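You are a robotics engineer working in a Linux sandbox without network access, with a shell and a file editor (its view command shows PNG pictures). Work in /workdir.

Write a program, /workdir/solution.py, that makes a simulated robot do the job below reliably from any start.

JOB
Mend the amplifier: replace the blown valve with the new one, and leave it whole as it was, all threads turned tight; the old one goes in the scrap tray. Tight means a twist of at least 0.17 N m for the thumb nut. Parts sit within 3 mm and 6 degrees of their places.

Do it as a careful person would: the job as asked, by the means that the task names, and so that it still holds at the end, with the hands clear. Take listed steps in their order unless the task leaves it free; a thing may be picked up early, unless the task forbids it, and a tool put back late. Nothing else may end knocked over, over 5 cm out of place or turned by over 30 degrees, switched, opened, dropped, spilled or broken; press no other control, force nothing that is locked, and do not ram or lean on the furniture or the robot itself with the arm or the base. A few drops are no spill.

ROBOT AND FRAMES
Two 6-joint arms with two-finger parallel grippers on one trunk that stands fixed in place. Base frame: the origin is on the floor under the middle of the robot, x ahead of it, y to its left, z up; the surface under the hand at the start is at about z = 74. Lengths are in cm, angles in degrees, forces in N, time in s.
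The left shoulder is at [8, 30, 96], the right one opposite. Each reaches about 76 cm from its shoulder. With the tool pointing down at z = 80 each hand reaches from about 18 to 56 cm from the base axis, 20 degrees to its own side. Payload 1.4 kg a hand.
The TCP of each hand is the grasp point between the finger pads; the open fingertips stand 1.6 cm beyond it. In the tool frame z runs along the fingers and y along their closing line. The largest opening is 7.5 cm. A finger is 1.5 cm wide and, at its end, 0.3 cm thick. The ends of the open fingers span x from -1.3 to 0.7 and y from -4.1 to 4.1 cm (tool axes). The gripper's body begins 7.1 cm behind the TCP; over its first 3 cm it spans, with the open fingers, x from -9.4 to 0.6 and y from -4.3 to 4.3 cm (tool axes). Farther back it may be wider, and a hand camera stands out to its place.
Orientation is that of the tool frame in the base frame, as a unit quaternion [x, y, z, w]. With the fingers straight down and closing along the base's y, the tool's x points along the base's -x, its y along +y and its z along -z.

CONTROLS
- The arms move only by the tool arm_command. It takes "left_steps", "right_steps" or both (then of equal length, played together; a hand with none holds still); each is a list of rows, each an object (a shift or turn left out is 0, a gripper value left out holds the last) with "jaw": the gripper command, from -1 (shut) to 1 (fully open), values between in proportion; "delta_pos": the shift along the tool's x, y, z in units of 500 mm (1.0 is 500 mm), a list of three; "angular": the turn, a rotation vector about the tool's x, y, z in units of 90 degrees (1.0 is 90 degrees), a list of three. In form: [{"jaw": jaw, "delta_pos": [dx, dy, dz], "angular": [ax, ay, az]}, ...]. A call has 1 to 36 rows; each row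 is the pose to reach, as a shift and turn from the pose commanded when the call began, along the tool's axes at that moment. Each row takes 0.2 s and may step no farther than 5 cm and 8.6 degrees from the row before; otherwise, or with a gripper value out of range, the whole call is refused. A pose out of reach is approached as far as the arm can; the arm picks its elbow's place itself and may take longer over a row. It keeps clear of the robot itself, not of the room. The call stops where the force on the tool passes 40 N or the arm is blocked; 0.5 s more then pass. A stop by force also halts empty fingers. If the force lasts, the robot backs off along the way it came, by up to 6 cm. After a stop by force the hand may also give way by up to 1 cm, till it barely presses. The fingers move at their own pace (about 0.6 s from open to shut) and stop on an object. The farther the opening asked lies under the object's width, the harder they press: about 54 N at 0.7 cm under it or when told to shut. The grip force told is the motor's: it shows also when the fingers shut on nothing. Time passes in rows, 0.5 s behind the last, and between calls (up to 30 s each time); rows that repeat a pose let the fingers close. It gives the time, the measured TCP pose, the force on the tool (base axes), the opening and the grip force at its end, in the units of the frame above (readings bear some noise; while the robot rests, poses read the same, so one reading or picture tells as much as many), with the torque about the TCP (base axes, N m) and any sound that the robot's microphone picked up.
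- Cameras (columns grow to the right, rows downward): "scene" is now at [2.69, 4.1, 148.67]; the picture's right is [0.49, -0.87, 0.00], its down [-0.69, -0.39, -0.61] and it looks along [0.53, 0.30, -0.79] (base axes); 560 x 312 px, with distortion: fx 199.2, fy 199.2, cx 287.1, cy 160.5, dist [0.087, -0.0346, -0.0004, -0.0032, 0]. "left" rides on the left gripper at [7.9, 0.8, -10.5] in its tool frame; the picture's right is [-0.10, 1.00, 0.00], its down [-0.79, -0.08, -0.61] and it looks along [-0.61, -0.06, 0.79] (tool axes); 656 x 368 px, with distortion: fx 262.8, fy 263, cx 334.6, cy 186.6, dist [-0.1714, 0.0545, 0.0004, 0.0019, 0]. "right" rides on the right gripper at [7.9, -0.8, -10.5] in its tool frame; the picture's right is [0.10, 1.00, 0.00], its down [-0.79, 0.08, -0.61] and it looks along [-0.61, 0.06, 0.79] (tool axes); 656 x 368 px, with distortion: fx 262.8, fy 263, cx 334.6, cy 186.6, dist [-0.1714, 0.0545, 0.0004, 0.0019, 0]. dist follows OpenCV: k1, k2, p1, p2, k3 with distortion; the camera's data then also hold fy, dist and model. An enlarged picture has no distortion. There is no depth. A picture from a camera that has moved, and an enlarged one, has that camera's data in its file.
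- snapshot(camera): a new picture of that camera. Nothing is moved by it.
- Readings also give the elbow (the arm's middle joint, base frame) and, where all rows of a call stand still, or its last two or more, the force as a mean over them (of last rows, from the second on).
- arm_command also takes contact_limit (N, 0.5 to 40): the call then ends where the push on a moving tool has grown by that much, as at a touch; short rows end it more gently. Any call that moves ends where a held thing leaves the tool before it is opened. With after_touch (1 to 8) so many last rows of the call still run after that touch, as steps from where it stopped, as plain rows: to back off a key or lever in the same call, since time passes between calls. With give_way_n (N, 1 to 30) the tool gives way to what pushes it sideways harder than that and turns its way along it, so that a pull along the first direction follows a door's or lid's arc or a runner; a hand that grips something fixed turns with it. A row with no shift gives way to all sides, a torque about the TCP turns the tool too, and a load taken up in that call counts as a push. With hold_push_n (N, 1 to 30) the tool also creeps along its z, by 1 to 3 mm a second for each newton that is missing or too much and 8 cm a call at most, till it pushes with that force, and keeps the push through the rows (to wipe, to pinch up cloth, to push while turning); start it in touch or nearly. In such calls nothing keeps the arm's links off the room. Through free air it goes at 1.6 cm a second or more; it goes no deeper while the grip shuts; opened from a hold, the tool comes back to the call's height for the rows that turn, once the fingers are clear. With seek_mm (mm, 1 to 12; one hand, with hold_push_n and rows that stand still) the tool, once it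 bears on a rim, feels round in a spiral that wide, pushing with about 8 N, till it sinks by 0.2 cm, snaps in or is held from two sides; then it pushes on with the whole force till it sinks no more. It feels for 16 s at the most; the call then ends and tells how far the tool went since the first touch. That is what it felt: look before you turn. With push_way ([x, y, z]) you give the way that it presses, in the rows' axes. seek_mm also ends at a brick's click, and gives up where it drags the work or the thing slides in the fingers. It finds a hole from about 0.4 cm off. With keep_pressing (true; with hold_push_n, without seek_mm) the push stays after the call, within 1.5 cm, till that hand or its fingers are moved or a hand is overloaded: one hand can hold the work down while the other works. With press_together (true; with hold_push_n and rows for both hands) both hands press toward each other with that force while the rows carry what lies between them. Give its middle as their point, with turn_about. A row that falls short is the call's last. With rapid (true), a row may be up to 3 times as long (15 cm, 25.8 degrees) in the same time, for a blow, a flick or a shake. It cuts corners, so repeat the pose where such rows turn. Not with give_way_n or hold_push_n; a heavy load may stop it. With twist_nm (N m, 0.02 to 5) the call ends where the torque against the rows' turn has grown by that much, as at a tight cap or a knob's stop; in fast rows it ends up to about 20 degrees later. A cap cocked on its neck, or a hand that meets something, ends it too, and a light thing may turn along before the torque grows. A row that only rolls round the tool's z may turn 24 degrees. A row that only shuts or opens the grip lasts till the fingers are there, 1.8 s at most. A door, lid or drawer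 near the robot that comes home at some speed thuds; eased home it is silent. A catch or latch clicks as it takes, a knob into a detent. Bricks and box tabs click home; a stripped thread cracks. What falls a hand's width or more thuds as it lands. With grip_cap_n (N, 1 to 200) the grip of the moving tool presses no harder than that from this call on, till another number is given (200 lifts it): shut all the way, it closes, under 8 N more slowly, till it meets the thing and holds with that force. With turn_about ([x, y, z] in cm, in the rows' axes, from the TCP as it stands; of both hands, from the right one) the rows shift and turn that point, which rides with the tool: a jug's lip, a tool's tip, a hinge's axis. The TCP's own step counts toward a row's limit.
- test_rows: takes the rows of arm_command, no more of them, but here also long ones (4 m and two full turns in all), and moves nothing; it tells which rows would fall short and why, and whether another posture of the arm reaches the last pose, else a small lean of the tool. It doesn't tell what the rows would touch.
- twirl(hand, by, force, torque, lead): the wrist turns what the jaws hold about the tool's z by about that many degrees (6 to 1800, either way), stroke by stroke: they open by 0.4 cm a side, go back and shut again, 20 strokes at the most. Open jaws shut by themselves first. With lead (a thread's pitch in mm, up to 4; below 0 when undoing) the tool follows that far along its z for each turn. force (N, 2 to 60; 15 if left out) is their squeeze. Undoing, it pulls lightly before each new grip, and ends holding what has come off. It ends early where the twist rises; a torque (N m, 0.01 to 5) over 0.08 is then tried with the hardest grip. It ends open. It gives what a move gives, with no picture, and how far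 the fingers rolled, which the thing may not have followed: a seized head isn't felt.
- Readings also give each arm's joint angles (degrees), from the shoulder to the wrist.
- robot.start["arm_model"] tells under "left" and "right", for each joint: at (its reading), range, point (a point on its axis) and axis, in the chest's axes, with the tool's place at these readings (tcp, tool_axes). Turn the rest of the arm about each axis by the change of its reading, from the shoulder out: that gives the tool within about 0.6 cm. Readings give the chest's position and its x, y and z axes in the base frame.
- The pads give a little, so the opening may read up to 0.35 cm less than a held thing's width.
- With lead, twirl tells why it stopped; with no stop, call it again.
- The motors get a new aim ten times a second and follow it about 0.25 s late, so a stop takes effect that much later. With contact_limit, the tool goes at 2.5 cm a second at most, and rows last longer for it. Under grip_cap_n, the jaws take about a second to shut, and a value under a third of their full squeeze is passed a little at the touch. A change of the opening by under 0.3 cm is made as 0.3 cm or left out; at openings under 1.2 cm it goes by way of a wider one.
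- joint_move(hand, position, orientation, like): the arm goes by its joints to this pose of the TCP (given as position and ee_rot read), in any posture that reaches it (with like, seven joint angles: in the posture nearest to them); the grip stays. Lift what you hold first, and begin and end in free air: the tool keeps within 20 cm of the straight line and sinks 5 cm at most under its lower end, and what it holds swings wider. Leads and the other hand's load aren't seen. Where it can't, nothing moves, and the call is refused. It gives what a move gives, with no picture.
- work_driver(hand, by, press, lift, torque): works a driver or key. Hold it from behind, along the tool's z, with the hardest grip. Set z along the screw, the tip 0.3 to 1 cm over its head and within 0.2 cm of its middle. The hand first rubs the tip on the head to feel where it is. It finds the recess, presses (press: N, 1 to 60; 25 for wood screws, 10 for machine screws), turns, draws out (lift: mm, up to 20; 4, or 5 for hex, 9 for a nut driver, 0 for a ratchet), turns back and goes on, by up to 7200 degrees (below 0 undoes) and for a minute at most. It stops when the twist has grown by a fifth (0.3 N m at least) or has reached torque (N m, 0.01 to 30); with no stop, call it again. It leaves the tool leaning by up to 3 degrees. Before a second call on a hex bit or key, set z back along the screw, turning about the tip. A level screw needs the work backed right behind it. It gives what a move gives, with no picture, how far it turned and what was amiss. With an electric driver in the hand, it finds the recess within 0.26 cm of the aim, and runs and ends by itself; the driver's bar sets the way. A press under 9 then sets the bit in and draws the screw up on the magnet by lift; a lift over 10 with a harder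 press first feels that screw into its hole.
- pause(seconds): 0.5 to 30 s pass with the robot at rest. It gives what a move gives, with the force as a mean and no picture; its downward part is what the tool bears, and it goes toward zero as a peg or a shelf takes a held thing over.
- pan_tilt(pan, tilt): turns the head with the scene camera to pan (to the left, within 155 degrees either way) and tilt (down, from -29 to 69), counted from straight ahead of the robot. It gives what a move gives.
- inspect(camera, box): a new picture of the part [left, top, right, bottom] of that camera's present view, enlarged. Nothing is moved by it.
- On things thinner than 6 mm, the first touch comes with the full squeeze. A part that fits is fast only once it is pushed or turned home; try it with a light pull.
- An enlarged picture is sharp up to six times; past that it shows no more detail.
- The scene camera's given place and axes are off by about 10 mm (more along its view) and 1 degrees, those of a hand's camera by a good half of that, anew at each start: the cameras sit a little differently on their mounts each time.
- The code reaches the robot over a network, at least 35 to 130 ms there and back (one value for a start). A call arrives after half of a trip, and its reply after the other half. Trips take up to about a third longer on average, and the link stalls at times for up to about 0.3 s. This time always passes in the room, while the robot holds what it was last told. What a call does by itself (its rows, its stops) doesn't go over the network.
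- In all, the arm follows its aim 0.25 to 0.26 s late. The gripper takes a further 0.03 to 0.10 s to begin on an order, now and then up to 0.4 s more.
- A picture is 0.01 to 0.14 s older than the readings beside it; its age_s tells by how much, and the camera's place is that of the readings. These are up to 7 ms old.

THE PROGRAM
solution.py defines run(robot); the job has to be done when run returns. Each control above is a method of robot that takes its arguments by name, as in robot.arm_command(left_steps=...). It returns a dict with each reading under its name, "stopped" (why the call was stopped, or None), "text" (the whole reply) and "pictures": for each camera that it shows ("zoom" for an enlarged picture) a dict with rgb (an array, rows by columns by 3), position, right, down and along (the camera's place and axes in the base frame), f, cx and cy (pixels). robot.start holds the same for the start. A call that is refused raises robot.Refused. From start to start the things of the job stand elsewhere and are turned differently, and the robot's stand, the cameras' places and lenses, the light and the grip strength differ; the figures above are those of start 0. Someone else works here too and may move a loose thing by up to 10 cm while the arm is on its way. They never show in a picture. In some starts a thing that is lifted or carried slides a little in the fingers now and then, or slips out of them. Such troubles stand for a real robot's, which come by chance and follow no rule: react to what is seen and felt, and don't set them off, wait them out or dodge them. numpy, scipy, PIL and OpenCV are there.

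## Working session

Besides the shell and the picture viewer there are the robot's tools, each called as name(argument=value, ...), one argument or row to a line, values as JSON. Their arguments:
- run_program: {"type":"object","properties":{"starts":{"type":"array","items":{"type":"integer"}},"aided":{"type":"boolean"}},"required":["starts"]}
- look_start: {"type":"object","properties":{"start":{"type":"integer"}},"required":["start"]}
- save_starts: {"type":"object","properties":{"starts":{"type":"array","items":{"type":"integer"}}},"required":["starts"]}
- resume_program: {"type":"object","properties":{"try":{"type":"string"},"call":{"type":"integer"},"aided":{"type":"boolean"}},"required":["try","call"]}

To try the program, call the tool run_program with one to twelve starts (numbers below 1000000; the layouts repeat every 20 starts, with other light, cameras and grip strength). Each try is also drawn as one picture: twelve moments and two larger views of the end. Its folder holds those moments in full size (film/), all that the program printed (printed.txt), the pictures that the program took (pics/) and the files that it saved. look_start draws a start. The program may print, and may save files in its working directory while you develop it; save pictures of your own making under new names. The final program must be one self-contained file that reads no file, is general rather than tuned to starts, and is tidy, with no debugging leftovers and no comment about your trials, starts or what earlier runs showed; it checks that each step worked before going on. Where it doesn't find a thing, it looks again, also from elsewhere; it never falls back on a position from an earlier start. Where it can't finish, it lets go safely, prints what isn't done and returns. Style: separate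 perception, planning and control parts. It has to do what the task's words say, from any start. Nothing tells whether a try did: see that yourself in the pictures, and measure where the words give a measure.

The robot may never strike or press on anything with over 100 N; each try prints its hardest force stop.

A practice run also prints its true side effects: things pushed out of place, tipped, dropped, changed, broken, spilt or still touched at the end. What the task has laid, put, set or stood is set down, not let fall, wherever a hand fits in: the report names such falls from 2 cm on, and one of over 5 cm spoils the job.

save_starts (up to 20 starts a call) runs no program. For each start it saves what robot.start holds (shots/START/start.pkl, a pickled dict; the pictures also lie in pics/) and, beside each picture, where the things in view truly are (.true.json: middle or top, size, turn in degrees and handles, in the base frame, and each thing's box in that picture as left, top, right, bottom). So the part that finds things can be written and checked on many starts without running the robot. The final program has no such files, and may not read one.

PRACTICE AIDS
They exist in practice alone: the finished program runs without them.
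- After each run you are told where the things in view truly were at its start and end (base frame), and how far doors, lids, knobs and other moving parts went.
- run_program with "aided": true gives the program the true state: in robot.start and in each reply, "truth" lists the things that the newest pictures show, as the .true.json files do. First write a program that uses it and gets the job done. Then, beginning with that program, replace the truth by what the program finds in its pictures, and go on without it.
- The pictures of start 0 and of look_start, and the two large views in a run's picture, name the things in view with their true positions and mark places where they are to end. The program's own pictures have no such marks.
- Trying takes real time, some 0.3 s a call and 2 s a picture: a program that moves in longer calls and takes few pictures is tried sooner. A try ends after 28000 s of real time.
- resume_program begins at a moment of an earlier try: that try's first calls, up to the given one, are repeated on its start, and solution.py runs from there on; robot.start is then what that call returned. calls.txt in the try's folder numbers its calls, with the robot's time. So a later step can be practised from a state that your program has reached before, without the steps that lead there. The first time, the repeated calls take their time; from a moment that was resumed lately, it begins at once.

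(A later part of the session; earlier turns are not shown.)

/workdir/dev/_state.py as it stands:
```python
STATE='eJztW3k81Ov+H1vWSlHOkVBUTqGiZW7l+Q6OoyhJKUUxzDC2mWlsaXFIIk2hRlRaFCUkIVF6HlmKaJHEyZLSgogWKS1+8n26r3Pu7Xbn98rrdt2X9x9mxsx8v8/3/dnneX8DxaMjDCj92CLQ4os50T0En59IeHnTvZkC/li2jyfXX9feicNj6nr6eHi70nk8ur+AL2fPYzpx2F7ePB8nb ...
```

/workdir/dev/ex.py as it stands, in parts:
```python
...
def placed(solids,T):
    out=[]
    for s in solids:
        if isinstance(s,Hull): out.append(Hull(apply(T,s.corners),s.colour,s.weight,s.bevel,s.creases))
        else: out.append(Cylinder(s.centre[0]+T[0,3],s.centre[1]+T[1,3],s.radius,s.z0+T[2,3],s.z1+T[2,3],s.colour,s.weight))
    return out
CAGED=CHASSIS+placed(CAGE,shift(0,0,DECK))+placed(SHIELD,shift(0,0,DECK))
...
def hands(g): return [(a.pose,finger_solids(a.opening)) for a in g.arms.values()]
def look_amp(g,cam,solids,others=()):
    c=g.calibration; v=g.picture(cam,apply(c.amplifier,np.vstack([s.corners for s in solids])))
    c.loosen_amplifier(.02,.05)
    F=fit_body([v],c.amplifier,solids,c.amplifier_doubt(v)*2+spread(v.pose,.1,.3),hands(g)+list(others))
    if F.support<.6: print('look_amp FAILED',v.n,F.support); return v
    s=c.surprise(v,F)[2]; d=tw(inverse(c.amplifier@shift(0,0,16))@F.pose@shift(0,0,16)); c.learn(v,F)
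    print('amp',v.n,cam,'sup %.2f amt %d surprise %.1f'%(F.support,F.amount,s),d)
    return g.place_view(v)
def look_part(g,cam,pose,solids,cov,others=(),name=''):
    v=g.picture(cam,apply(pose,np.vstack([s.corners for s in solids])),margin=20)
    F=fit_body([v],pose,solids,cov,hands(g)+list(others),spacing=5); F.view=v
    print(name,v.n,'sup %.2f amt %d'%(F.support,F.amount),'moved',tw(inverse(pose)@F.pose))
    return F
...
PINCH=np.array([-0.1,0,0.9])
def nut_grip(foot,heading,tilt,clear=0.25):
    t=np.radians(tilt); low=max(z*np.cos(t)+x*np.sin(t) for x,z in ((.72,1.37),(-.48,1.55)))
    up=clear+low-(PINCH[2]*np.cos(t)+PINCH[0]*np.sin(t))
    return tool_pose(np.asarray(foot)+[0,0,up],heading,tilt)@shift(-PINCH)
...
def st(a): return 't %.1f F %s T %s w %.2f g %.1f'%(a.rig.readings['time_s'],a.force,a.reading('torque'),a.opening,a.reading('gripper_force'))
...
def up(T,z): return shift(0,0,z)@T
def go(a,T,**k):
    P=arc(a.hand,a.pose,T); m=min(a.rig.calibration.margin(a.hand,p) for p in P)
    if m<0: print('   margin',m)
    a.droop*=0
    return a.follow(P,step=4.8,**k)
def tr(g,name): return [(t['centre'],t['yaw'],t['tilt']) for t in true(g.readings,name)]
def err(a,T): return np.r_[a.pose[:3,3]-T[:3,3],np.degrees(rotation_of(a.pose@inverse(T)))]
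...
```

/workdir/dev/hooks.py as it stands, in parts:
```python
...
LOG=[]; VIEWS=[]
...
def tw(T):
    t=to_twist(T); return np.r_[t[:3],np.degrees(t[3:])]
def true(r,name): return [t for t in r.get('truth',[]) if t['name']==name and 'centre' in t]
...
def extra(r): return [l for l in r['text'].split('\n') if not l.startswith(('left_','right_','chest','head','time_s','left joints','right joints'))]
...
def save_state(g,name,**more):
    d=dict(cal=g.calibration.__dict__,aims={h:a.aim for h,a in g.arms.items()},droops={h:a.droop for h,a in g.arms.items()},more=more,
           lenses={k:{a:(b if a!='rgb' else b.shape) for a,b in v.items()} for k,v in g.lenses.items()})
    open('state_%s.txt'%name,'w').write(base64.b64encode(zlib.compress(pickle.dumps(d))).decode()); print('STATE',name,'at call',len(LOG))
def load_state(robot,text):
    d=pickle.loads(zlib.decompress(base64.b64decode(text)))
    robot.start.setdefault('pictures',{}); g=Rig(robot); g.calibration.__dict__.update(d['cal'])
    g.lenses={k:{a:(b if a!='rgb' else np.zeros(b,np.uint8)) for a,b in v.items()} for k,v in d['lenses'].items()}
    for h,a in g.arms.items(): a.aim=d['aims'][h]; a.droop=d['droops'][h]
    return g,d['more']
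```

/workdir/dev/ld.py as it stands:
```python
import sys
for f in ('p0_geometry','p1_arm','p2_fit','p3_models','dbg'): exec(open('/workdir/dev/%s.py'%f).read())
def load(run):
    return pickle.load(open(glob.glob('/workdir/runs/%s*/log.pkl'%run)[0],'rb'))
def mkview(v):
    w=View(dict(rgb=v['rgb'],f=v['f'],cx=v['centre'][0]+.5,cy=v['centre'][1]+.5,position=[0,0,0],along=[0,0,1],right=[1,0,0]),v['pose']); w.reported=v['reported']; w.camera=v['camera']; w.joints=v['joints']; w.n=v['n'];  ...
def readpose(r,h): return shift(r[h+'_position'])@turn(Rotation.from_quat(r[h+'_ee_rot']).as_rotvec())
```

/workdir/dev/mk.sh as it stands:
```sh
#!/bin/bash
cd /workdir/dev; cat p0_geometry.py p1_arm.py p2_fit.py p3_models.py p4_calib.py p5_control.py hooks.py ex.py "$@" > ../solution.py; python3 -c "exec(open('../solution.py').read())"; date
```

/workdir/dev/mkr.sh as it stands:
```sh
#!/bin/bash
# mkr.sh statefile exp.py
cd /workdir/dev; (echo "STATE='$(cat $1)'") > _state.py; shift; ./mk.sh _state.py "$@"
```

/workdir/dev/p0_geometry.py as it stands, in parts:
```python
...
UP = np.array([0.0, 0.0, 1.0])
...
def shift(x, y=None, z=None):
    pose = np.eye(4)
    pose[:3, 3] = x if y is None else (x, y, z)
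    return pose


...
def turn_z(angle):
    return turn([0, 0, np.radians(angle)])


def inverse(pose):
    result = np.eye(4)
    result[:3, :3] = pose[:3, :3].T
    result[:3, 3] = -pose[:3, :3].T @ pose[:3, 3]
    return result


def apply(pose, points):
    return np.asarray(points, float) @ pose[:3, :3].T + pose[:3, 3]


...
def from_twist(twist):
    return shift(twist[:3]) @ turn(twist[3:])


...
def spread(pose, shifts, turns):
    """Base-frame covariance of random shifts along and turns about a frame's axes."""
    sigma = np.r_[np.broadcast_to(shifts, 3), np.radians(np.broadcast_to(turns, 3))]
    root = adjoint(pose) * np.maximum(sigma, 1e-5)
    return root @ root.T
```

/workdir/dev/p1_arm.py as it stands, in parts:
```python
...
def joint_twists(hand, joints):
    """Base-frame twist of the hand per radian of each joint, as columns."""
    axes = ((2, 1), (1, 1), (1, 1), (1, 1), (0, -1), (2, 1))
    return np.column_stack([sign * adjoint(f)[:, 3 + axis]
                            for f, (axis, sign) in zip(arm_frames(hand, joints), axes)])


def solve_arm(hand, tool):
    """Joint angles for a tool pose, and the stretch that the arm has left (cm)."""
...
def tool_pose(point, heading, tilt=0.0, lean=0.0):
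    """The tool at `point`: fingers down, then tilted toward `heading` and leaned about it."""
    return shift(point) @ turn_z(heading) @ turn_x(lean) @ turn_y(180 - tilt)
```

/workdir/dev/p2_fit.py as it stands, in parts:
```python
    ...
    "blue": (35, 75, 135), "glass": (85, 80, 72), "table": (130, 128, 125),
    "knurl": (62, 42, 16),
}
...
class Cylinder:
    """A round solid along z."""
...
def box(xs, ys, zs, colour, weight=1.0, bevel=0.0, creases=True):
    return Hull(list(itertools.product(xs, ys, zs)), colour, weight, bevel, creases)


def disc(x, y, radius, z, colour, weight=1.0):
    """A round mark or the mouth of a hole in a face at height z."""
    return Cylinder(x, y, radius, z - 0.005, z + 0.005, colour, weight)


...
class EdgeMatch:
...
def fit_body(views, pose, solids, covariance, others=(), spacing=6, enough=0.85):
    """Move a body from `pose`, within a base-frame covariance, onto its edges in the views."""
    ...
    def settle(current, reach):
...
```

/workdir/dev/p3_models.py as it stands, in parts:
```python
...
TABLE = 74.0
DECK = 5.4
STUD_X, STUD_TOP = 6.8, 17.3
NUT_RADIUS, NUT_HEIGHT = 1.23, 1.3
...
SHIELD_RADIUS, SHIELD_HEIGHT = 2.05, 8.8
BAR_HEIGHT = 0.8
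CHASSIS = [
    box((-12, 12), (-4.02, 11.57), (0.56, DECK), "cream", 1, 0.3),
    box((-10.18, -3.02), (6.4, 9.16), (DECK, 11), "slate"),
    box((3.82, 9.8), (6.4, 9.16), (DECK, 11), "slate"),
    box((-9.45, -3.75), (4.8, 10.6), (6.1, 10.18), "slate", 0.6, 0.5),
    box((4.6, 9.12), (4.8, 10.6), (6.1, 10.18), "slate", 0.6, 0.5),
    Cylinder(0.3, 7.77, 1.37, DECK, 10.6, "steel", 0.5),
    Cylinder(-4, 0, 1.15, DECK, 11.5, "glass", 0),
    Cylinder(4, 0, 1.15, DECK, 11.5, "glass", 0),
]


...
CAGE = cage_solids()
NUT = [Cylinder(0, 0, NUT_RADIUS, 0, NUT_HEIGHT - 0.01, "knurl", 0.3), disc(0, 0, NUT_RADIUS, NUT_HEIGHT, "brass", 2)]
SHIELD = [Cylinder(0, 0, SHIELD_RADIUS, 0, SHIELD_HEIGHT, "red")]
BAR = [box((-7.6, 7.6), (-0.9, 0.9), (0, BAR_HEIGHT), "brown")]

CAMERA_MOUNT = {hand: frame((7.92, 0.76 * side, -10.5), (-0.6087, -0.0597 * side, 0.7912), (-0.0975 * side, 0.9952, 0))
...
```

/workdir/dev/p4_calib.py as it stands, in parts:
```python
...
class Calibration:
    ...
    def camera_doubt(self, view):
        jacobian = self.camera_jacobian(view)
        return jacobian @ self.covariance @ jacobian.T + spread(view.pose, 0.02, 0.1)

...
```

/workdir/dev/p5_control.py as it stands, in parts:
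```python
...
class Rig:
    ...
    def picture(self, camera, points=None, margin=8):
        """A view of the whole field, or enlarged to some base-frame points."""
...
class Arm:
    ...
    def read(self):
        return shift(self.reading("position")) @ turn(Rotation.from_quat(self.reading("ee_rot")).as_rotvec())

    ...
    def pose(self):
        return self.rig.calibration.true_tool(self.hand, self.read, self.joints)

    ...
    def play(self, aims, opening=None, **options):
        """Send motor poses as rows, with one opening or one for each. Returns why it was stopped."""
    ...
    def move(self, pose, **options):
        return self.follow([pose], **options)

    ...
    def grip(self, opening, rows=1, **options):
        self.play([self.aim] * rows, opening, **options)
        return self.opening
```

View /workdir/pics/a.png

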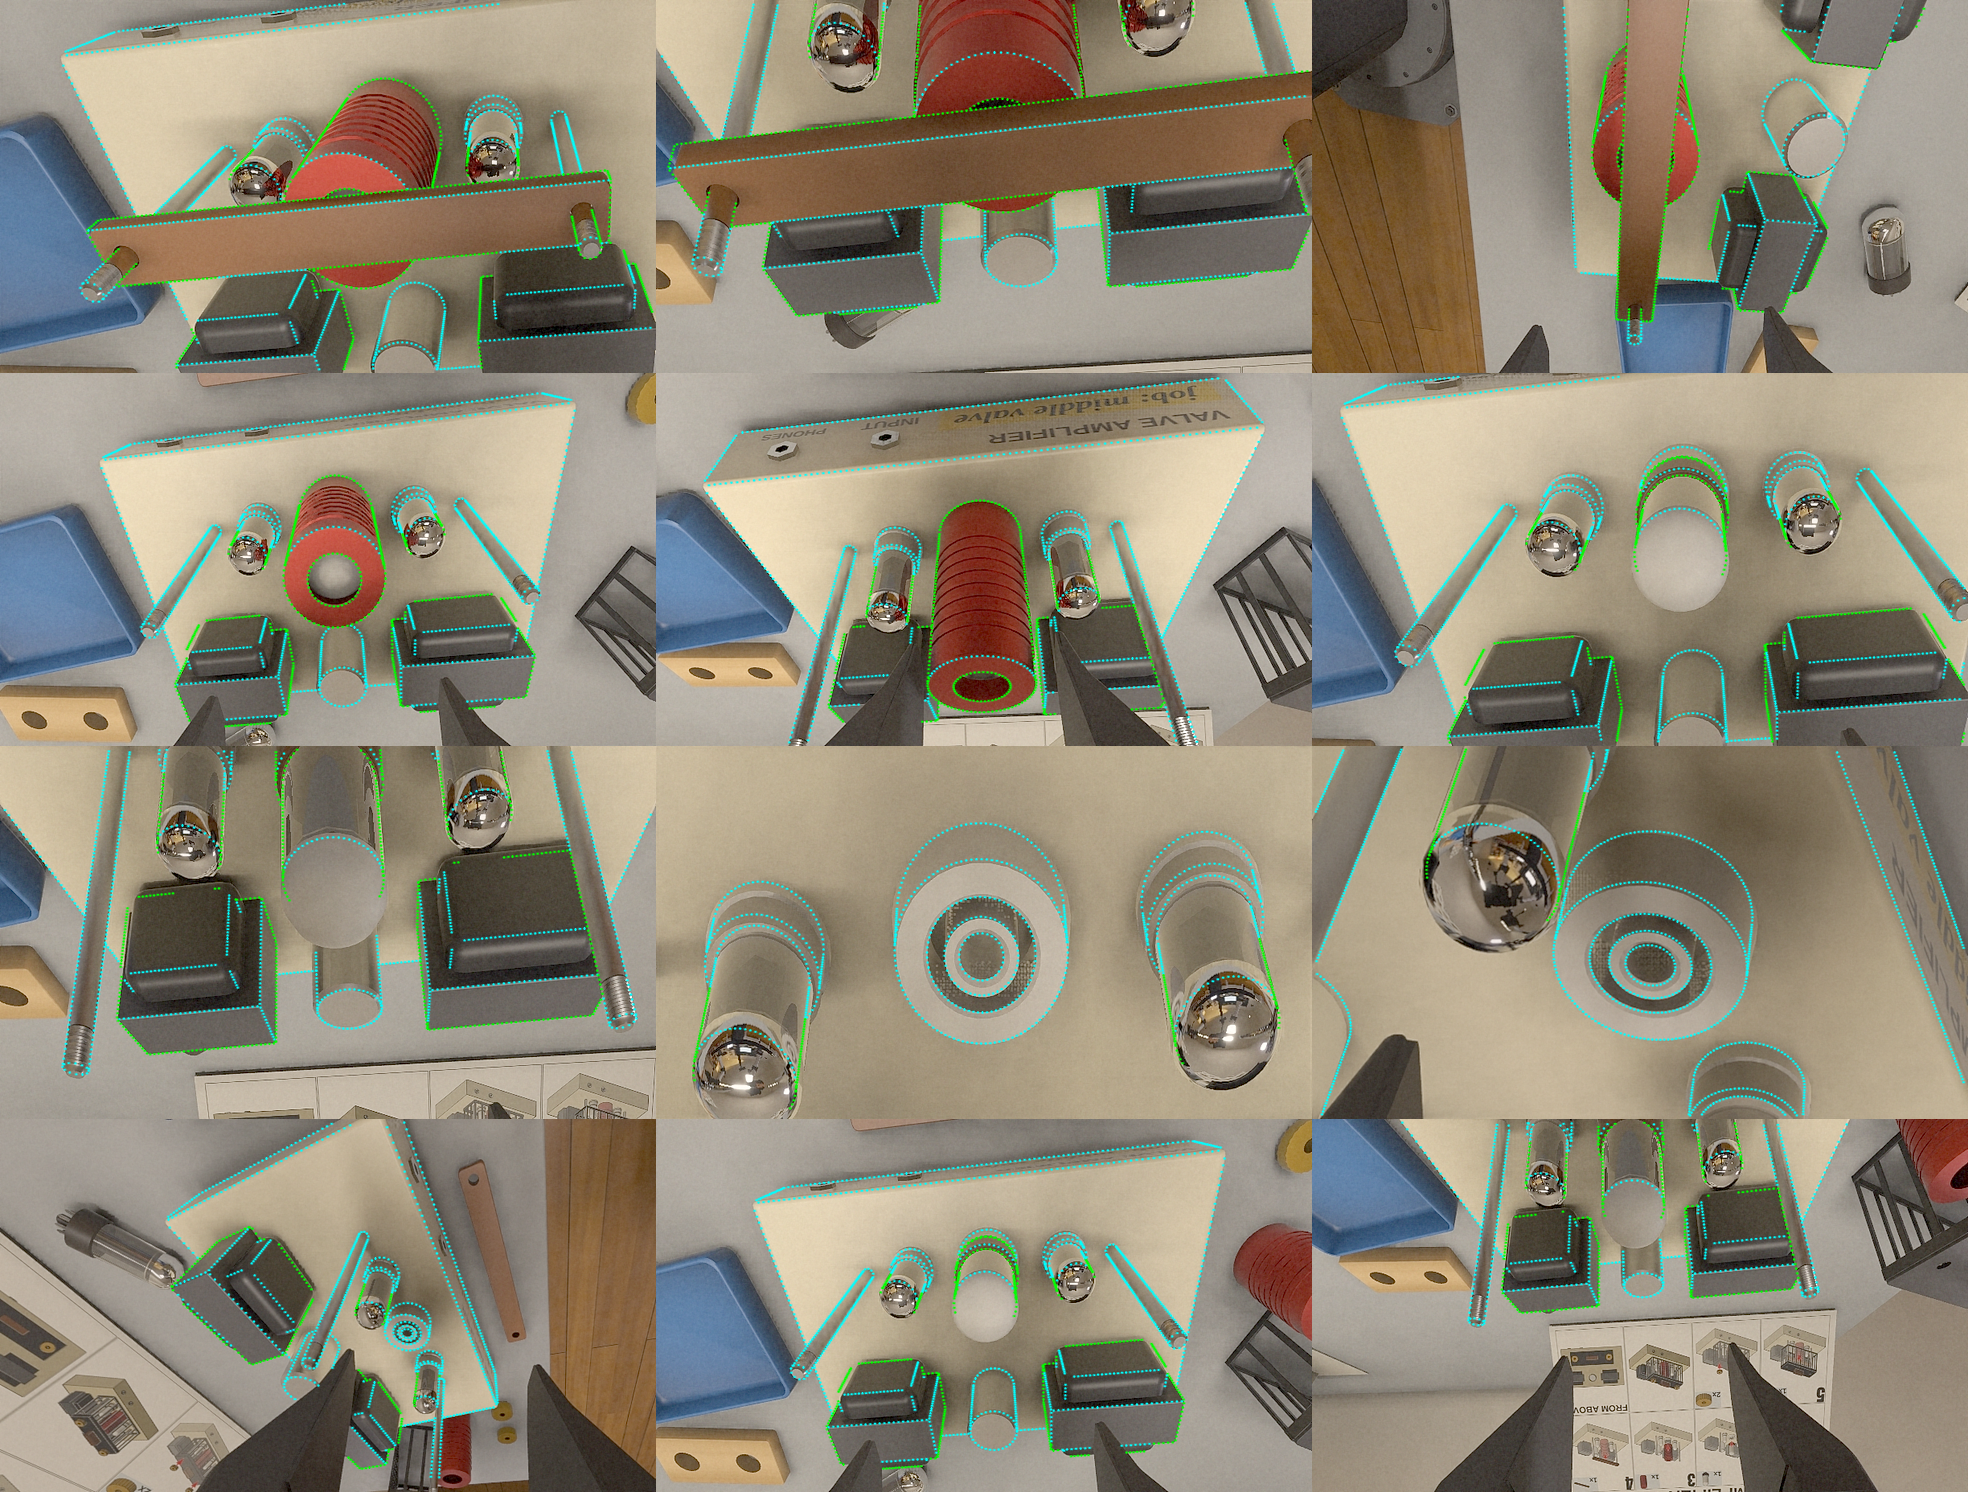

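```bash
cd /workdir/dev; sed -i '/matplotlib/d; /^R=np.array/,$d' t8.py; python3 t8.py 2>&1 | cut -c1-190 | head -44
```

```text
011 3 4 cmd [ 0.19  1.47  7.44 -9.34  0.13  0.52] moved [-0.17  1.08  7.57 -9.61  0.28  0.25] err [-0.46  0.02 -0.62  0.43 -0.07 -0.29]
011 5 1 cmd [ 0.34 -0.11  0.77 -0.49  0.09  0.26] moved [ 0.66  0.06  0.74 -0.57 -0.11  0.49] err [-0.13  0.19 -0.65  0.35 -0.26 -0.06]
011 6 1 cmd [-0.26 -0.16  0.1   0.05  0.17 -0.24] moved [-0.19  0.03  0.02  0.14  0.14 -0.18] err [-0.06  0.38 -0.73  0.44 -0.29 -0.  ]
011 7 1 cmd [-0.09 -0.19  0.07 -0.07  0.05 -0.07] moved [-0.09  0.02  0.11 -0.22  0.07  0.06] err [-0.05  0.59 -0.69  0.29 -0.27  0.13]
011 8 1 cmd [-0.01 -0.21 -0.02  0.15 -0.04 -0.17] moved [ 0.01 -0.02 -0.02  0.04 -0.01  0.01] err [-0.03  0.77 -0.69  0.18 -0.24  0.31]
011 9 1 cmd [-0.02 -0.19  0.    0.11 -0.03 -0.18] moved [ 0.   -0.29  0.08  0.05  0.01 -0.58] err [ 0.    0.67 -0.62  0.12 -0.2  -0.09]
011 10 1 cmd [0. 0. 0. 0. 0. 0.] moved [-0.11 -0.15  0.29 -0.35 -0.12  0.  ] err [-0.11  0.52 -0.33 -0.23 -0.32 -0.09]
011 12 2 cmd [-0.   -0.51 -1.7   2.24 -0.02 -0.08] moved [-0.08 -0.05 -1.39  1.81  0.14 -0.2 ] err [-0.18  0.98 -0.02 -0.66 -0.16 -0.2 ]
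011 14 3 cmd [-0.   -0.62 -2.7   3.35 -0.01 -0.03] moved [ 0.03 -0.67 -2.11  3.57 -0.03 -0.19] err [-0.15  0.94  0.57 -0.43 -0.17 -0.36]
011 16 6 cmd [ -0.     1.55 -27.2   25.68  -0.01  -0.03] moved [ -0.1    0.86 -27.24  26.7    0.06   0.13] err [-0.24  0.25  0.54  0.58 -0.1  -0.2 ]
011 19 10 cmd [ 45.55  20.78 -30.62  11.09 -34.67  65.19] moved [ 45.57  21.84 -32.49  11.78 -33.74  64.78] err [-0.23  1.31 -1.33  1.27  0.83 -0.61]
011 20 6 cmd [ -0.01  -3.91  47.05 -43.13  -0.07  -0.22] moved [ -0.01  -4.85  48.47 -43.48   0.02   0.13] err [-0.23  0.37  0.08  0.92  0.93 -0.26]
011 21 5 cmd [-0.    1.28  2.29 -3.57 -0.   -0.  ] moved [ 0.12  0.85  1.69 -3.46 -0.01  0.1 ] err [-0.11 -0.06 -0.52  1.03  0.92 -0.16]
011 22 1 cmd [0. 0. 0. 0. 0. 0.] moved [-0.08  0.04 -0.04  0.04 -0.09  0.02] err [-0.2  -0.02 -0.56  1.07  0.83 -0.14]
011 23 4 cmd [ -0.    -3.66 -22.78  26.44  -0.    -0.  ] moved [  0.07  -3.31 -22.85  25.77  -0.32  -0.07] err [-0.13  0.33 -0.63  0.4   0.51 -0.21]
011 25 9 cmd [-33.57   7.04  -7.16  19.98  19.83 -56.58] moved [-33.44   6.5   -6.73  19.65  19.02 -56.12] err [ 0.   -0.21 -0.19  0.06 -0.3   0.25]
011 28 4 cmd [ -9.11 -16.25  26.93 -31.94  13.54  -5.64] moved [ -9.   -15.78  26.94 -31.75  13.65  -5.64] err [ 0.11  0.27 -0.18  0.25 -0.2   0.26]
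012 2 6 cmd [ -0.     3.46   7.07 -10.4   -0.09  -0.01] moved [  0.14   3.3    6.76 -10.12  -0.11  -0.11] err [-0.15 -0.37 -0.48  0.49  0.21  0.17]
012 4 1 cmd [ 0.24  0.44  0.46 -0.46 -0.21 -0.23] moved [ 0.19  0.7   0.53 -0.56 -0.25 -0.13] err [-0.2  -0.11 -0.41  0.39  0.16  0.28]
012 5 1 cmd [ 0.06 -0.19 -0.02  0.06  0.01 -0.12] moved [ 0.04 -0.   -0.12  0.14  0.03 -0.19] err [-0.22  0.07 -0.51  0.47  0.18  0.2 ]
012 6 1 cmd [ 0.02 -0.2   0.1  -0.07 -0.03  0.07] moved [ 0.    0.01  0.01 -0.02  0.    0.  ] err [-0.24  0.27 -0.59  0.52  0.21  0.13]
012 7 1 cmd [ 0.02 -0.2   0.08 -0.05 -0.03  0.07] moved [-0.07 -0.07  0.42 -0.44  0.08 -0.05] err [-0.34  0.4  -0.26  0.12  0.31  0.01]
012 8 1 cmd [ 0.08 -0.14 -0.31  0.37 -0.1   0.12] moved [ 0.07 -0.08  0.02  0.05 -0.02  0.06] err [-0.34  0.47  0.07 -0.19  0.39 -0.04]
012 9 1 cmd [0. 0. 0. 0. 0. 0.] moved [ 0.19 -0.06 -0.11  0.04 -0.5  -0.  ] err [-0.15  0.41 -0.04 -0.15 -0.11 -0.05]
012 11 2 cmd [-0.01 -0.43 -0.6   1.03 -0.01  0.  ] moved [-0.02 -0.05 -0.05  0.1   0.01 -0.02] err [-0.16  0.79  0.52 -1.08 -0.09 -0.07]
012 12 1 cmd [ 0.   -0.41 -0.62  1.03 -0.    0.  ] moved [-0.04  0.03 -0.26  0.33 -0.06  0.06] err [-0.2   1.22  0.89 -1.79 -0.15 -0.01]
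012 13 2 cmd [-0.01 -0.39 -0.65  1.04 -0.01  0.  ] moved [ 0.   -0.14 -1.49  2.16 -0.02 -0.02] err [-0.19  1.47  0.04 -0.67 -0.16 -0.04]
012 14 2 cmd [-0.01 -0.38 -0.67  1.05 -0.01  0.  ] moved [-0.04 -1.1  -0.87  1.98  0.02 -0.04] err [-0.23  0.75 -0.16  0.26 -0.14 -0.08]
012 15 2 cmd [-0.01 -0.36 -0.69  1.05 -0.01  0.  ] moved [ 0.04 -0.35 -0.67  1.06  0.09  0.05] err [-0.18  0.76 -0.13  0.27 -0.05 -0.04]
012 16 3 cmd [-0.   -0.65 -1.45  2.1  -0.    0.  ] moved [-0.   -0.5  -1.31  1.91 -0.05 -0.02] err [-0.18  0.92  0.    0.07 -0.1  -0.06]
012 19 5 cmd [ -0.    -2.19 -18.77  20.96  -0.     0.  ] moved [ -0.09  -2.66 -18.55  20.96   0.02   0.04] err [-0.27  0.45  0.23  0.07 -0.07 -0.02]
012 24 10 cmd [ -1.64 -28.08  25.37 -32.51 -29.3   44.61] moved [ -1.68 -27.75  24.81 -32.08 -28.59  44.11] err [-0.32  0.78 -0.34  0.5   0.64 -0.51]
012 30 10 cmd [36.83  9.22 -5.17 28.87 15.55 -4.23] moved [36.91  8.2  -4.81 28.72 14.85 -3.55] err [-0.23 -0.24  0.02  0.35 -0.06  0.17]
012 35 8 cmd [-35.56  19.24 -20.49   3.82  14.03 -40.36] moved [-35.23  19.03 -19.57   3.07  14.04 -40.38] err [ 0.09 -0.44  0.94 -0.39 -0.04  0.15]
```

```bash
cd /workdir/dev; python3 - <<'EOF'
s=open('p3_models.py').read()
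s=s.replace('''    Cylinder(-4, 0, 1.15, DECK, 11.5, "glass", 0),
    Cylinder(4, 0, 1.15, DECK, 11.5, "glass", 0),
]
''','''    Cylinder(0, 0, 1.63, DECK, SOCKET_TOP, "china", 0.5),
    disc(0, 0, 1.05, SOCKET_TOP, "groove"),
    disc(0, 0, 0.7, SOCKET_TOP + 0.01, "china"),
] + [solid for side in (-1, 1) for solid in (
    Cylinder(side * STUD_X, 0, 0.295, DECK, STUD_TOP - 0.1, "steel"),
    Cylinder(side * 4.2, 0, 1.1, DECK, 6.7, "china", 0.3),
    Cylinder(side * 4.2, 0, 0.9, 6.7, 11.1, "glass", 0))]
''')
s=s.replace("DECK = 5.4\n","DECK, SOCKET_TOP = 5.4, 6.85\n")
s=s.replace('''SHIELD = [Cylinder(0, 0, SHIELD_RADIUS, 0, SHIELD_HEIGHT, "red")]
BAR = [box((-7.6, 7.6), (-0.9, 0.9), (0, BAR_HEIGHT), "brown")]
''','''SHIELD = [Cylinder(0, 0, SHIELD_RADIUS, 0, SHIELD_HEIGHT, "red"), disc(0, 0, 1.09, SHIELD_HEIGHT, "groove")]
BAR = [box((-7.59, 7.59), (-0.89, 0.89), (0, BAR_HEIGHT), "brown")] + [
    disc(x, 0, 0.4, BAR_HEIGHT, "groove") for x in (-STUD_X, STUD_X)]


def valve_solids(base_colour):
    return [Cylinder(0, 0, 0.98, 0.15, 1.35, "slate", 0.15),
            Cylinder(0, 0, 1.6, 1.35, 2.83, base_colour, 1.5),
            Cylinder(0, 0, 1.4, 2.83, 6.7, "glass", 0.6),
            Cylinder(0, 0, 1.1, 6.7, 7.8, "glass", 0)]

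''')
open('p3_models.py','w').write(s)
s=open('p2_fit.py').read()
s=s.replace('''"knurl": (62, 42, 16),''','''"knurl": (62, 42, 16), "groove": (58, 50, 42),''')
open('p2_fit.py','w').write(s)
EOF
cat >> ex.py <<'EOF'
def seek(a,push=15,mm=5,rows=3):
    way=(a.aim[:3,:3].T@-UP).tolist(); t=a.rig.readings['time_s']; z=a.pose[2,3]
    a.play([a.aim]*rows,hold_push_n=push,push_way=way,**(dict(seek_mm=mm) if mm else {}))
    print('  seek %.1fs dz %.2f'%(a.rig.readings['time_s']-t,a.pose[2,3]-z),st(a),[l for l in extra(LOG[-1][2]) if 'allow a turn' not in l])
EOF
cat > e9.py <<'EOF'
def experiment(robot):
    g,m=load_state(robot,STATE); h='left'; a=g.arms[h]; c=g.calibration; yaw=m['yaw']
    V=lambda: [(t['centre'],t['yaw'],t['tilt'],t['foot_top_z']) for t in true(g.readings,'blown valve')]
    def valve(z=0,dx=0,dy=0): return tool_pose(apply(c.amplifier,(dx,dy,11+z)),yaw,20)@shift(-PINCH)
    OLD=valve_solids('brown'); inh=inverse(valve())@c.amplifier@shift(0,0,5.5)
    a.move(valve(3.5)); look_amp(g,h,CHASSIS,[(a.pose@inh,OLD)])
    F=look_part(g,h,a.pose@inh,OLD,spread(a.pose@inh@shift(0,0,5.5),.15,1.5),[(c.amplifier,CHASSIS)],'valve')
    for k,(dx,dy) in enumerate(((0.2,0),(-.1,.35),(0,0))):
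        a.move(valve(1.7,dx,dy),step=1); a.settle(valve(1.7,dx,dy)); print('pre',err(a,valve(1.7)),V())
        if k<2: seek(a)
        else: a.move(valve(-.5),step=.3); print(st(a),err(a,valve()),V()); seek(a,20,0,8)
        print(err(a,valve()),V()); g.picture(h,apply(c.amplifier,[[-3,-3,5],[3,3,14]]))
        if k<2: a.droop*=0; a.move(valve(3.5),step=.6); print('out',st(a),V())
    a.grip(4.6); a.move(valve(9)); print(V())
    def fetch(name,solids,guess,grasp,w,lift=19):
        T=guess@grasp; go(a,up(T,lift),opening=w); a.move(up(T,4))
        for z in (4,0):
            v=g.picture(h,apply(guess,np.vstack([s.corners for s in solids])),margin=30)
            F=fit_body([v],guess,solids,c.camera_doubt(v)+spread(guess,(.5,.5,.05),(.1,.1,3 if name in('keeper bar','guard cage') else .01)),hands(g),spacing=5)
            print(name,'sup %.2f'%F.support,tw(inverse(guess)@F.pose),tr(g,name)); guess=F.pose; T=guess@grasp
            if z: a.move(T,step=1)
        a.settle(T,tries=3); print('grip',a.grip(0,grip_cap_n=40)); inh=inverse(a.pose)@guess; a.move(up(T,lift))
        F=look_part(g,h,a.pose@inh,solids,spread(a.pose@shift(PINCH),(.15,.1,.15),(.5,1,.5)),name='in hand'); return inverse(a.pose)@F.pose
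    def mate(name,solids,inh,seat,entry,S,top,push):
        T=lambda z: c.amplifier@seat@shift(0,0,z)@inverse(inh)
        go(a,T(top)); look_amp(g,h,S,[(a.pose@inh,solids)]); a.settle(T(top),tries=2); 
        a.move(T(entry+.4),step=1); look_amp(g,h,S,[(a.pose@inh,solids)]); a.settle(T(entry+.4)); print('pre',err(a,T(entry+.4)),tr(g,name),c.amplifier[:3,3])
        g.picture(h)
        a.move(T(entry-.8),step=.3); print('down',st(a),err(a,T(entry)),tr(g,name))
        if err(a,T(entry))[2]>-.2: seek(a,10); print(err(a,T(0)),tr(g,name))
        a.move(T(-.5),step=.5); print('down',st(a),err(a,T(0)),tr(g,name))
        if push: seek(a,push,0,8); print(err(a,T(0)),tr(g,name))
        return T
    S=CHASSIS+placed(OLD,shift(0,0,5.5))
    inh=fetch('valve shield',SHIELD,shift(44,32,74),tool_pose((0,0,7.3),0,20)@shift(-PINCH),5.6)
    T=mate('valve shield',SHIELD,inh,shift(0,0,DECK)@turn_z(90),8.1,S,13,15); a.grip(5.6); a.move(T(8)); S=CHASSIS+placed(SHIELD,shift(0,0,DECK)); print(tr(g,'valve shield'))
    save_state(g,'l',yaw=yaw)
    inh=fetch('keeper bar',BAR,shift(36.3,13,74)@turn_z(yaw-90),nut_grip(np.zeros(3),0,15,.1),3.5)
    T=mate('keeper bar',BAR,inh,shift(0,0,14.2),3.1,S,5,0); a.grip(3.5); a.move(T(6)); S=S+placed(BAR,shift(0,0,14.2)); print(tr(g,'keeper bar'))
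    save_state(g,'m',yaw=yaw)
    inh=fetch('guard cage',CAGE,shift(52,41,74)@turn_z(-110),tool_pose((0,0,11.9),90,30)@shift(-PINCH),6.3)
    T=mate('guard cage',CAGE,inh,shift(0,0,DECK),1.6,S,13.5,0); a.grip(6.3); a.move(T(6)); print(tr(g,'guard cage'))
    save_state(g,'n',yaw=yaw)
    inh=fetch('thumb nut',NUT,shift(38,31,74),nut_grip(np.zeros(3),60,15),3.6)
    T=mate('thumb nut',NUT,inh,shift(-STUD_X,0,16.6)@turn_z(90),.7,CAGED,4,0)
    save_state(g,'o',yaw=yaw,inh=inh)
EOF
./mkr.sh ../runs/012_start0/state_k.txt e9.py
```

```text
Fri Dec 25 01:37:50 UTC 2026
```

resume_program(
  try="012_start0",
  call=207,
  aided=true,
)

```text
start 0: the program ran to its end; ended at 373 s after 17 calls; force stops 0; side effects: va blown is still touched; va amp is still touched; picture: runs/013_start0/film.png
truly, at the start (base frame, cm): valve amplifier middle [47.5, 13.7, 82.6], turned -83.0 degrees; guard cage middle [43.8, 13.2, 85.7], turned -83.0 degrees; new valve middle [65.1, 4.6, 75.5], turned -152.0 degrees; valve shield middle [43.7, 13.2, 83.8], turned -83.0 degrees; thumb nut middle [43.0, 20.0, 90.6], turned -83.0 degrees; thumb nut middle [44.5, 6.5, 90.6], turned -83.0 degrees; scrap tray top [50.8, -8.6, 74.4], turned -76.0 degrees; transistor middle [49.7, -35.0, 74.7], turned -90.0 degrees; transistor middle [43.7, -41.2, 74.7], turned -90.0 degrees; yellow potentiometer middle [49.7, -41.2, 75.7], turned -90.0 degrees; white jack socket middle [55.7, -34.8, 74.7], turned -90.0 degrees; pedal battery middle [42.7, -48.2, 74.8], turned -90.0 degrees; black jack socket middle [61.7, -35.2, 74.7], turned -90.0 degrees; circuit board middle [54.2, -48.2, 75.6], turned -90.0 degrees; parts rest middle [54.2, -48.2, 74.6], turned -90.0 degrees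; scrap tray middle [50.8, -8.6, 75.5], turned 104.0 degrees
truly, at the end (base frame, cm): valve amplifier middle [47.5, 13.7, 82.6], turned -83.0 degrees; keeper bar middle [36.7, 13.1, 74.4], turned -83.0 degrees; guard cage middle [52.2, 40.6, 80.3], turned -110.0 degrees; new valve middle [65.1, 4.6, 75.5], turned -152.0 degrees; valve shield middle [44.4, 31.6, 78.4], turned -90.0 degrees; thumb nut middle [38.4, 30.8, 74.6], turned -115.0 degrees; thumb nut middle [38.4, 35.8, 74.6], turned 157.0 degrees; blown valve middle [40.2, 17.3, 84.5], turned -84.0 degrees; scrap tray top [50.8, -8.6, 74.4], turned -76.0 degrees; transistor middle [43.7, -41.2, 74.7], turned -90.0 degrees; transistor middle [49.7, -35.0, 74.7], turned -90.0 degrees; scrap tray middle [50.8, -8.6, 75.5], turned 104.0 degrees; yellow potentiometer middle [49.7, -41.2, 75.7], turned -90.0 degrees; pedal battery middle [42.7, -48.2, 74.8], turned -90.0 degrees; white jack socket middle [55.7, -34.8, 74.7], turned -90.0 degrees; blue potentiometer middle [55.7, -41.2, 75.7], turned -90.0 degrees
amp 2 left sup 0.93 amt 455 surprise 1.4 [ 0.03 -0.03  0.    0.24  0.12  0.09]
valve 3 sup 0.89 amt 140 moved [-0.15  0.31 -0.11  1.91  0.97 -0.  ]
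pre [ 0.1  -0.24  0.15  0.11  0.05  0.05] [([43.9, 13.1, 85.5], -83.0, 1, [81.5, 89.5])]
  seek 18.2s dz -1.37 t 367.4 F [-1.4  2.  13.1] T [0.2  0.04 0.08] w 2.81 g 26.4 ['the left tool went since the first touch: [0.2, -0.47, -0.31]']
[ 0.57 -1.02  0.48 -2.43 -9.62  0.77] [([44.8, 12.4, 84.5], -83.0, 11, [80.2, 88.8])]
out t 369.2 F [ 4.8 -2.6 -1.6] T [-0.29 -0.32 -0.05] w 2.81 g 26.3 [([44.6, 11.7, 84.5], -84.0, 3, [80.3, 88.6])]
Traceback (most recent call last):
  File "solution.py", line 753, in call
    reply = getattr(self.robot, name)(**arguments)
Refused: row 1 steps farther than a row can; nothing moved

The above exception was the direct cause of the following exception:

Traceback (most recent call last):
  File "solution.py", line 919, in run
    try: experiment(robot)
         ~~~~~~~~~~^^^^^^^
  File "solution.py", line 1023, in experiment
    a.move(valve(1.7,dx,dy),step=1); a.settle(valve(1.7,dx,dy)); print('pre',err(a,valve(1.7)),V())
                                     ~~~~~~~~^^^^^^^^^^^^^^^^^^
  File "solution.py", line 883, in settle
    self.play([self.aim_at(told)])
    ~~~~~~~~~^^^^^^^^^^^^^^^^^^^^^
  File "solution.py", line 850, in play
    reply = self.rig.call("arm_command", **{self.hand + "_steps": rows}, **options)
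  File "solution.py", line 897, in _logged
    r=_call(self,name,**k)
  File "solution.py", line 755, in call
    raise Trouble(f"the robot refused {name}: {refusal}") from refusal
<run_path>.Trouble: the robot refused arm_command: row 1 steps farther than a row can; nothing moved
```

```bash
cd /workdir; cut -c1-420 runs/013*/printed.txt | head -c 7000
```

```text
amp 2 left sup 0.93 amt 455 surprise 1.4 [ 0.03 -0.03  0.    0.24  0.12  0.09]
valve 3 sup 0.89 amt 140 moved [-0.15  0.31 -0.11  1.91  0.97 -0.  ]
pre [ 0.1  -0.24  0.15  0.11  0.05  0.05] [([43.9, 13.1, 85.5], -83.0, 1, [81.5, 89.5])]
  seek 18.2s dz -1.37 t 367.4 F [-1.4  2.  13.1] T [0.2  0.04 0.08] w 2.81 g 26.4 ['the left tool went since the first touch: [0.2, -0.47, -0.31]']
[ 0.57 -1.02  0.48 -2.43 -9.62  0.77] [([44.8, 12.4, 84.5], -83.0, 11, [80.2, 88.8])]
out t 369.2 F [ 4.8 -2.6 -1.6] T [-0.29 -0.32 -0.05] w 2.81 g 26.3 [([44.6, 11.7, 84.5], -84.0, 3, [80.3, 88.6])]
Traceback (most recent call last):
  File "solution.py", line 753, in call
    reply = getattr(self.robot, name)(**arguments)
Refused: row 1 steps farther than a row can; nothing moved

The above exception was the direct cause of the following exception:

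Traceback (most recent call last):
  File "solution.py", line 919, in run
    try: experiment(robot)
         ~~~~~~~~~~^^^^^^^
  File "solution.py", line 1023, in experiment
    a.move(valve(1.7,dx,dy),step=1); a.settle(valve(1.7,dx,dy)); print('pre',err(a,valve(1.7)),V())
                                     ~~~~~~~~^^^^^^^^^^^^^^^^^^
  File "solution.py", line 883, in settle
    self.play([self.aim_at(told)])
    ~~~~~~~~~^^^^^^^^^^^^^^^^^^^^^
  File "solution.py", line 850, in play
    reply = self.rig.call("arm_command", **{self.hand + "_steps": rows}, **options)
  File "solution.py", line 897, in _logged
    r=_call(self,name,**k)
  File "solution.py", line 755, in call
    raise Trouble(f"the robot refused {name}: {refusal}") from refusal
<run_path>.Trouble: the robot refused arm_command: row 1 steps farther than a row can; nothing moved
```

```bash
cd /workdir/dev; cat > t9.py <<'EOF'
exec(open('/workdir/dev/ld.py').read())
import base64,zlib
def st(f): return pickle.loads(zlib.decompress(base64.b64decode(open('/workdir/runs/'+f).read())))
R=[]
def jq(r):
    q=r['left_joint angles']; return np.array([-q[0],q[1],q[3],q[4],q[5]-90,-q[6]])
for run,s in (('009','008_start0/state_b4.txt'),('011','010_start0/state_e.txt'),('012','011_start0/state_i.txt'),('013','012_start0/state_k.txt')):
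    L,V=load(run); aim=st(s)['aims']['left']
    for i,(n,k,r) in enumerate(L):
        if n!='arm_command' or 'left_steps' not in k: continue
        rows=k['left_steps']; aim=aim@from_twist(np.r_[np.array(rows[-1]['delta_pos'])*50,np.array(rows[-1]['angular'])*np.pi/2])
        qa=solve_arm('left',aim)[0]; qr=jq(r); p=np.array(r['left_position']); F=np.array(r['left_contact_force']); T=np.array(r['left_torque'])
        tau=joint_twists('left',qr).T@np.r_[F,T*100+np.cross(p,F)]/100
        if run=='013': print(i+1,len(rows),[a for a in k if a!='left_steps'],'q',qr,'tau',tau,'dq',qr-qa)
        else: R.append(np.r_[qr-qa,tau])
R=np.array(R)
for j in range(6):
    x,y=R[:,j],R[:,6+j]; k,b=np.polyfit(x,y,1); print(j,'k %.3f Nm/deg (%.0f Nm/rad) b %.2f res %.3f corr %.2f'%(k,k*57.3,b,np.std(y-k*x-b),np.corrcoef(x,y)[0,1]),'sd dq %.2f'%x.std(), 'inv %.3f'%(1/np.polyfit(y,x,1)[0]))
print(R[20:45])
EOF
python3 t9.py
```

```text
1 3 [] q [-25.   21.9  97.2  40.5   7.9 -32.4] tau [-0.02 -0.32  0.18  0.37 -0.08  0.05] dq [-0.34 -0.21 -0.13  0.47  0.17 -0.08]
4 2 [] q [-25.1  23.4  99.3  37.    7.9 -32.5] tau [ 0.45 -0.52 -0.41 -0.04  0.19  0.09] dq [-0.07 -0.11 -0.31  0.66 -0.09  0.17]
5 1 [] q [-25.   23.6  99.3  36.8   7.8 -32.5] tau [0.2  0.21 0.53 0.39 0.09 0.1 ] dq [-0.05  0.04 -0.71  1.08 -0.21  0.27]
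6 1 [] q [-25.1  23.6 100.1  35.7   8.  -32.9] tau [ 0.4  -0.78 -1.68 -1.    0.13  0.04] dq [-0.16  0.15 -0.24  0.38 -0.04  0.02]
7 1 [] q [-25.   23.6 100.1  35.8   7.9 -32.8] tau [ 0.06  0.21  0.1  -0.05 -0.01 -0.01] dq [-0.15  0.13  0.3  -0.22 -0.11 -0.08]
8 1 [] q [-25.   23.6  99.7  36.4   8.  -32.8] tau [0.29 0.75 0.8  0.29 0.1  0.06] dq [-0.15  0.12  0.43 -0.2   0.04 -0.2 ]
9 1 [] q [-25.   23.6  99.1  36.8   8.  -32.8] tau [-0.2   0.56  0.76  0.37 -0.07  0.05] dq [-0.12  0.19 -0.03  0.23  0.16 -0.3 ]
10 3 ['hold_push_n', 'push_way', 'seek_mm'] q [-26.7  19.2 111.2  19.8  10.8 -34.3] tau [ 0.58 -4.94 -3.26 -0.55  0.45  0.04] dq [ -1.82  -4.21  12.07 -16.77   2.96  -1.8 ]
12 6 [] q [-25.2  25.6  98.9  34.4   5.9 -33.2] tau [-0.14 -0.26 -1.74 -1.63 -0.16 -0.18] dq [ -2.19  -3.94  16.89 -22.57   0.34  -2.95]
13 2 [] q [-25.   25.8  99.   33.9   5.5 -32.9] tau [-0.94 -4.44 -4.54 -1.69 -0.39 -0.35] dq [ -2.3   -4.4   13.78 -19.17   0.01  -2.96]
14 1 [] q [-24.9  25.3  99.5  33.7   5.6 -32.8] tau [-1.3  -1.62 -3.65 -2.49 -0.61 -0.45] dq [ -2.85  -3.59  14.78 -21.69  -1.98  -3.74]
15 1 [] q [-24.8  25.   99.8  33.8   5.7 -32.7] tau [-2.02 -0.64 -3.89 -3.24 -0.98 -0.64] dq [ -3.29  -3.07  16.02 -24.07  -3.9   -4.39]
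16 1 [] q [-23.2  24.  100.2  45.   10.2 -30.1] tau [-0.71 -0.34 -2.41 -2.07 -0.45 -0.38] dq [ -2.19  -3.5   17.54 -15.31  -1.29  -2.47]
0 k -0.054 Nm/deg (-3 Nm/rad) b -0.11 res 0.314 corr -0.03 sd dq 0.17 inv -67.419
1 k 0.820 Nm/deg (47 Nm/rad) b 0.12 res 0.921 corr 0.41 sd dq 0.50 inv 4.917
2 k 1.463 Nm/deg (84 Nm/rad) b 0.57 res 1.631 corr 0.41 sd dq 0.51 inv 8.552
3 k -0.170 Nm/deg (-10 Nm/rad) b 0.22 res 1.216 corr -0.08 sd dq 0.56 inv -27.948
4 k 0.122 Nm/deg (7 Nm/rad) b -0.03 res 0.114 corr 0.34 sd dq 0.34 inv 1.057
5 k 0.271 Nm/deg (16 Nm/rad) b 0.02 res 0.154 corr 0.34 sd dq 0.21 inv 2.305
[[-0.18  0.32  0.43  0.67 -0.16 -0.26  0.44  1.22  1.23  0.39  0.11  0.06]
 [-0.23  1.24 -1.24  1.18  0.91 -0.55 -0.69  2.78  3.41  2.53  0.04 -0.29]
 [-0.22  0.36  0.1   0.9   0.88 -0.23  0.32 -0.04 -0.33 -0.2   0.17  0.01]
 [-0.12 -0.03 -0.59  1.07  0.88 -0.13  0.36 -1.14 -2.   -1.14  0.07  0.07]
 [-0.22  0.07 -0.59  1.07  0.88 -0.23 -0.03 -0.32 -0.3  -0.08 -0.02  0.01]
 [-0.12  0.33 -0.6   0.33  0.48 -0.23 -1.1   1.57  3.56  2.72 -0.17 -0.27]
 [ 0.05 -0.21 -0.24  0.05 -0.35  0.35 -0.08  1.73  3.17  2.27  0.08  0.33]
 [ 0.16  0.25 -0.17  0.18 -0.19  0.29 -0.08 -0.84 -2.18 -1.49 -0.1  -0.08]
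 [-0.03  0.3  -0.6   0.11  0.43 -0.29  0.16  0.84  2.04  1.66  0.05 -0.24]
 [-0.36  0.58 -0.22 -0.16  0.38 -0.19 -0.04 -1.07 -2.82 -2.04  0.    0.21]
 [-0.19 -0.3   0.   -0.07  0.26 -0.11 -0.27 -0.92 -1.05 -0.4  -0.12 -0.01]
 [-0.56 -0.52 -0.27  0.18  0.59 -0.1   0.52 -1.3  -2.37 -1.41  0.17  0.26]
 [-0.38 -0.67 -0.43  0.28  0.09  0.01 -0.18 -1.21 -0.98 -0.18  0.03  0.01]
 [-0.22 -0.71 -0.72  0.58 -0.39  0.06  0.01 -1.43 -1.2  -0.21 -0.02 -0.  ]
 [-0.12 -0.78 -0.92  0.77 -0.57 -0.14 -0.41 -2.23 -1.8  -0.33 -0.22 -0.02]
 [-0.07 -0.81 -1.2   0.98 -0.87 -0.31 -0.21 -1.78 -1.59 -0.41 -0.12  0.03]
 [ 0.03 -0.81 -1.1   0.88 -0.57 -0.21 -0.56 -0.85  1.5   1.91 -0.31 -0.43]
 [-0.27 -0.39 -0.42 -0.13 -0.38 -0.23  0.44 -0.86 -2.21 -1.52  0.03  0.17]
 [-0.07  0.35  0.05 -0.35 -0.49 -0.14 -0.29  0.72  0.74  0.22 -0.12 -0.04]
 [ 0.17  1.16 -1.21  0.94 -0.21  0.19  0.63 -0.25 -2.09 -1.69  0.27  0.28]
 [-0.03  0.07 -0.71  0.54 -0.11 -0.05 -0.14 -0.37  0.13  0.31 -0.09 -0.06]
 [-0.03 -0.13 -0.58  0.48 -0.12 -0.06  0.21 -0.4  -0.2   0.03  0.05 -0.03]
 [-0.63 -0.13 -0.68  2.58 -0.32 -0.76 -0.37 -0.53  0.28  0.44 -0.09 -0.16]
 [-0.13  0.15 -0.03  0.46 -0.43 -0.37 -0.23  0.71  0.24 -0.2  -0.14 -0.01]
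 [ 0.17  0.6  -0.27  0.35 -0.53  0.02 -0.25  0.97  1.43  0.58 -0.15 -0.12]]
```

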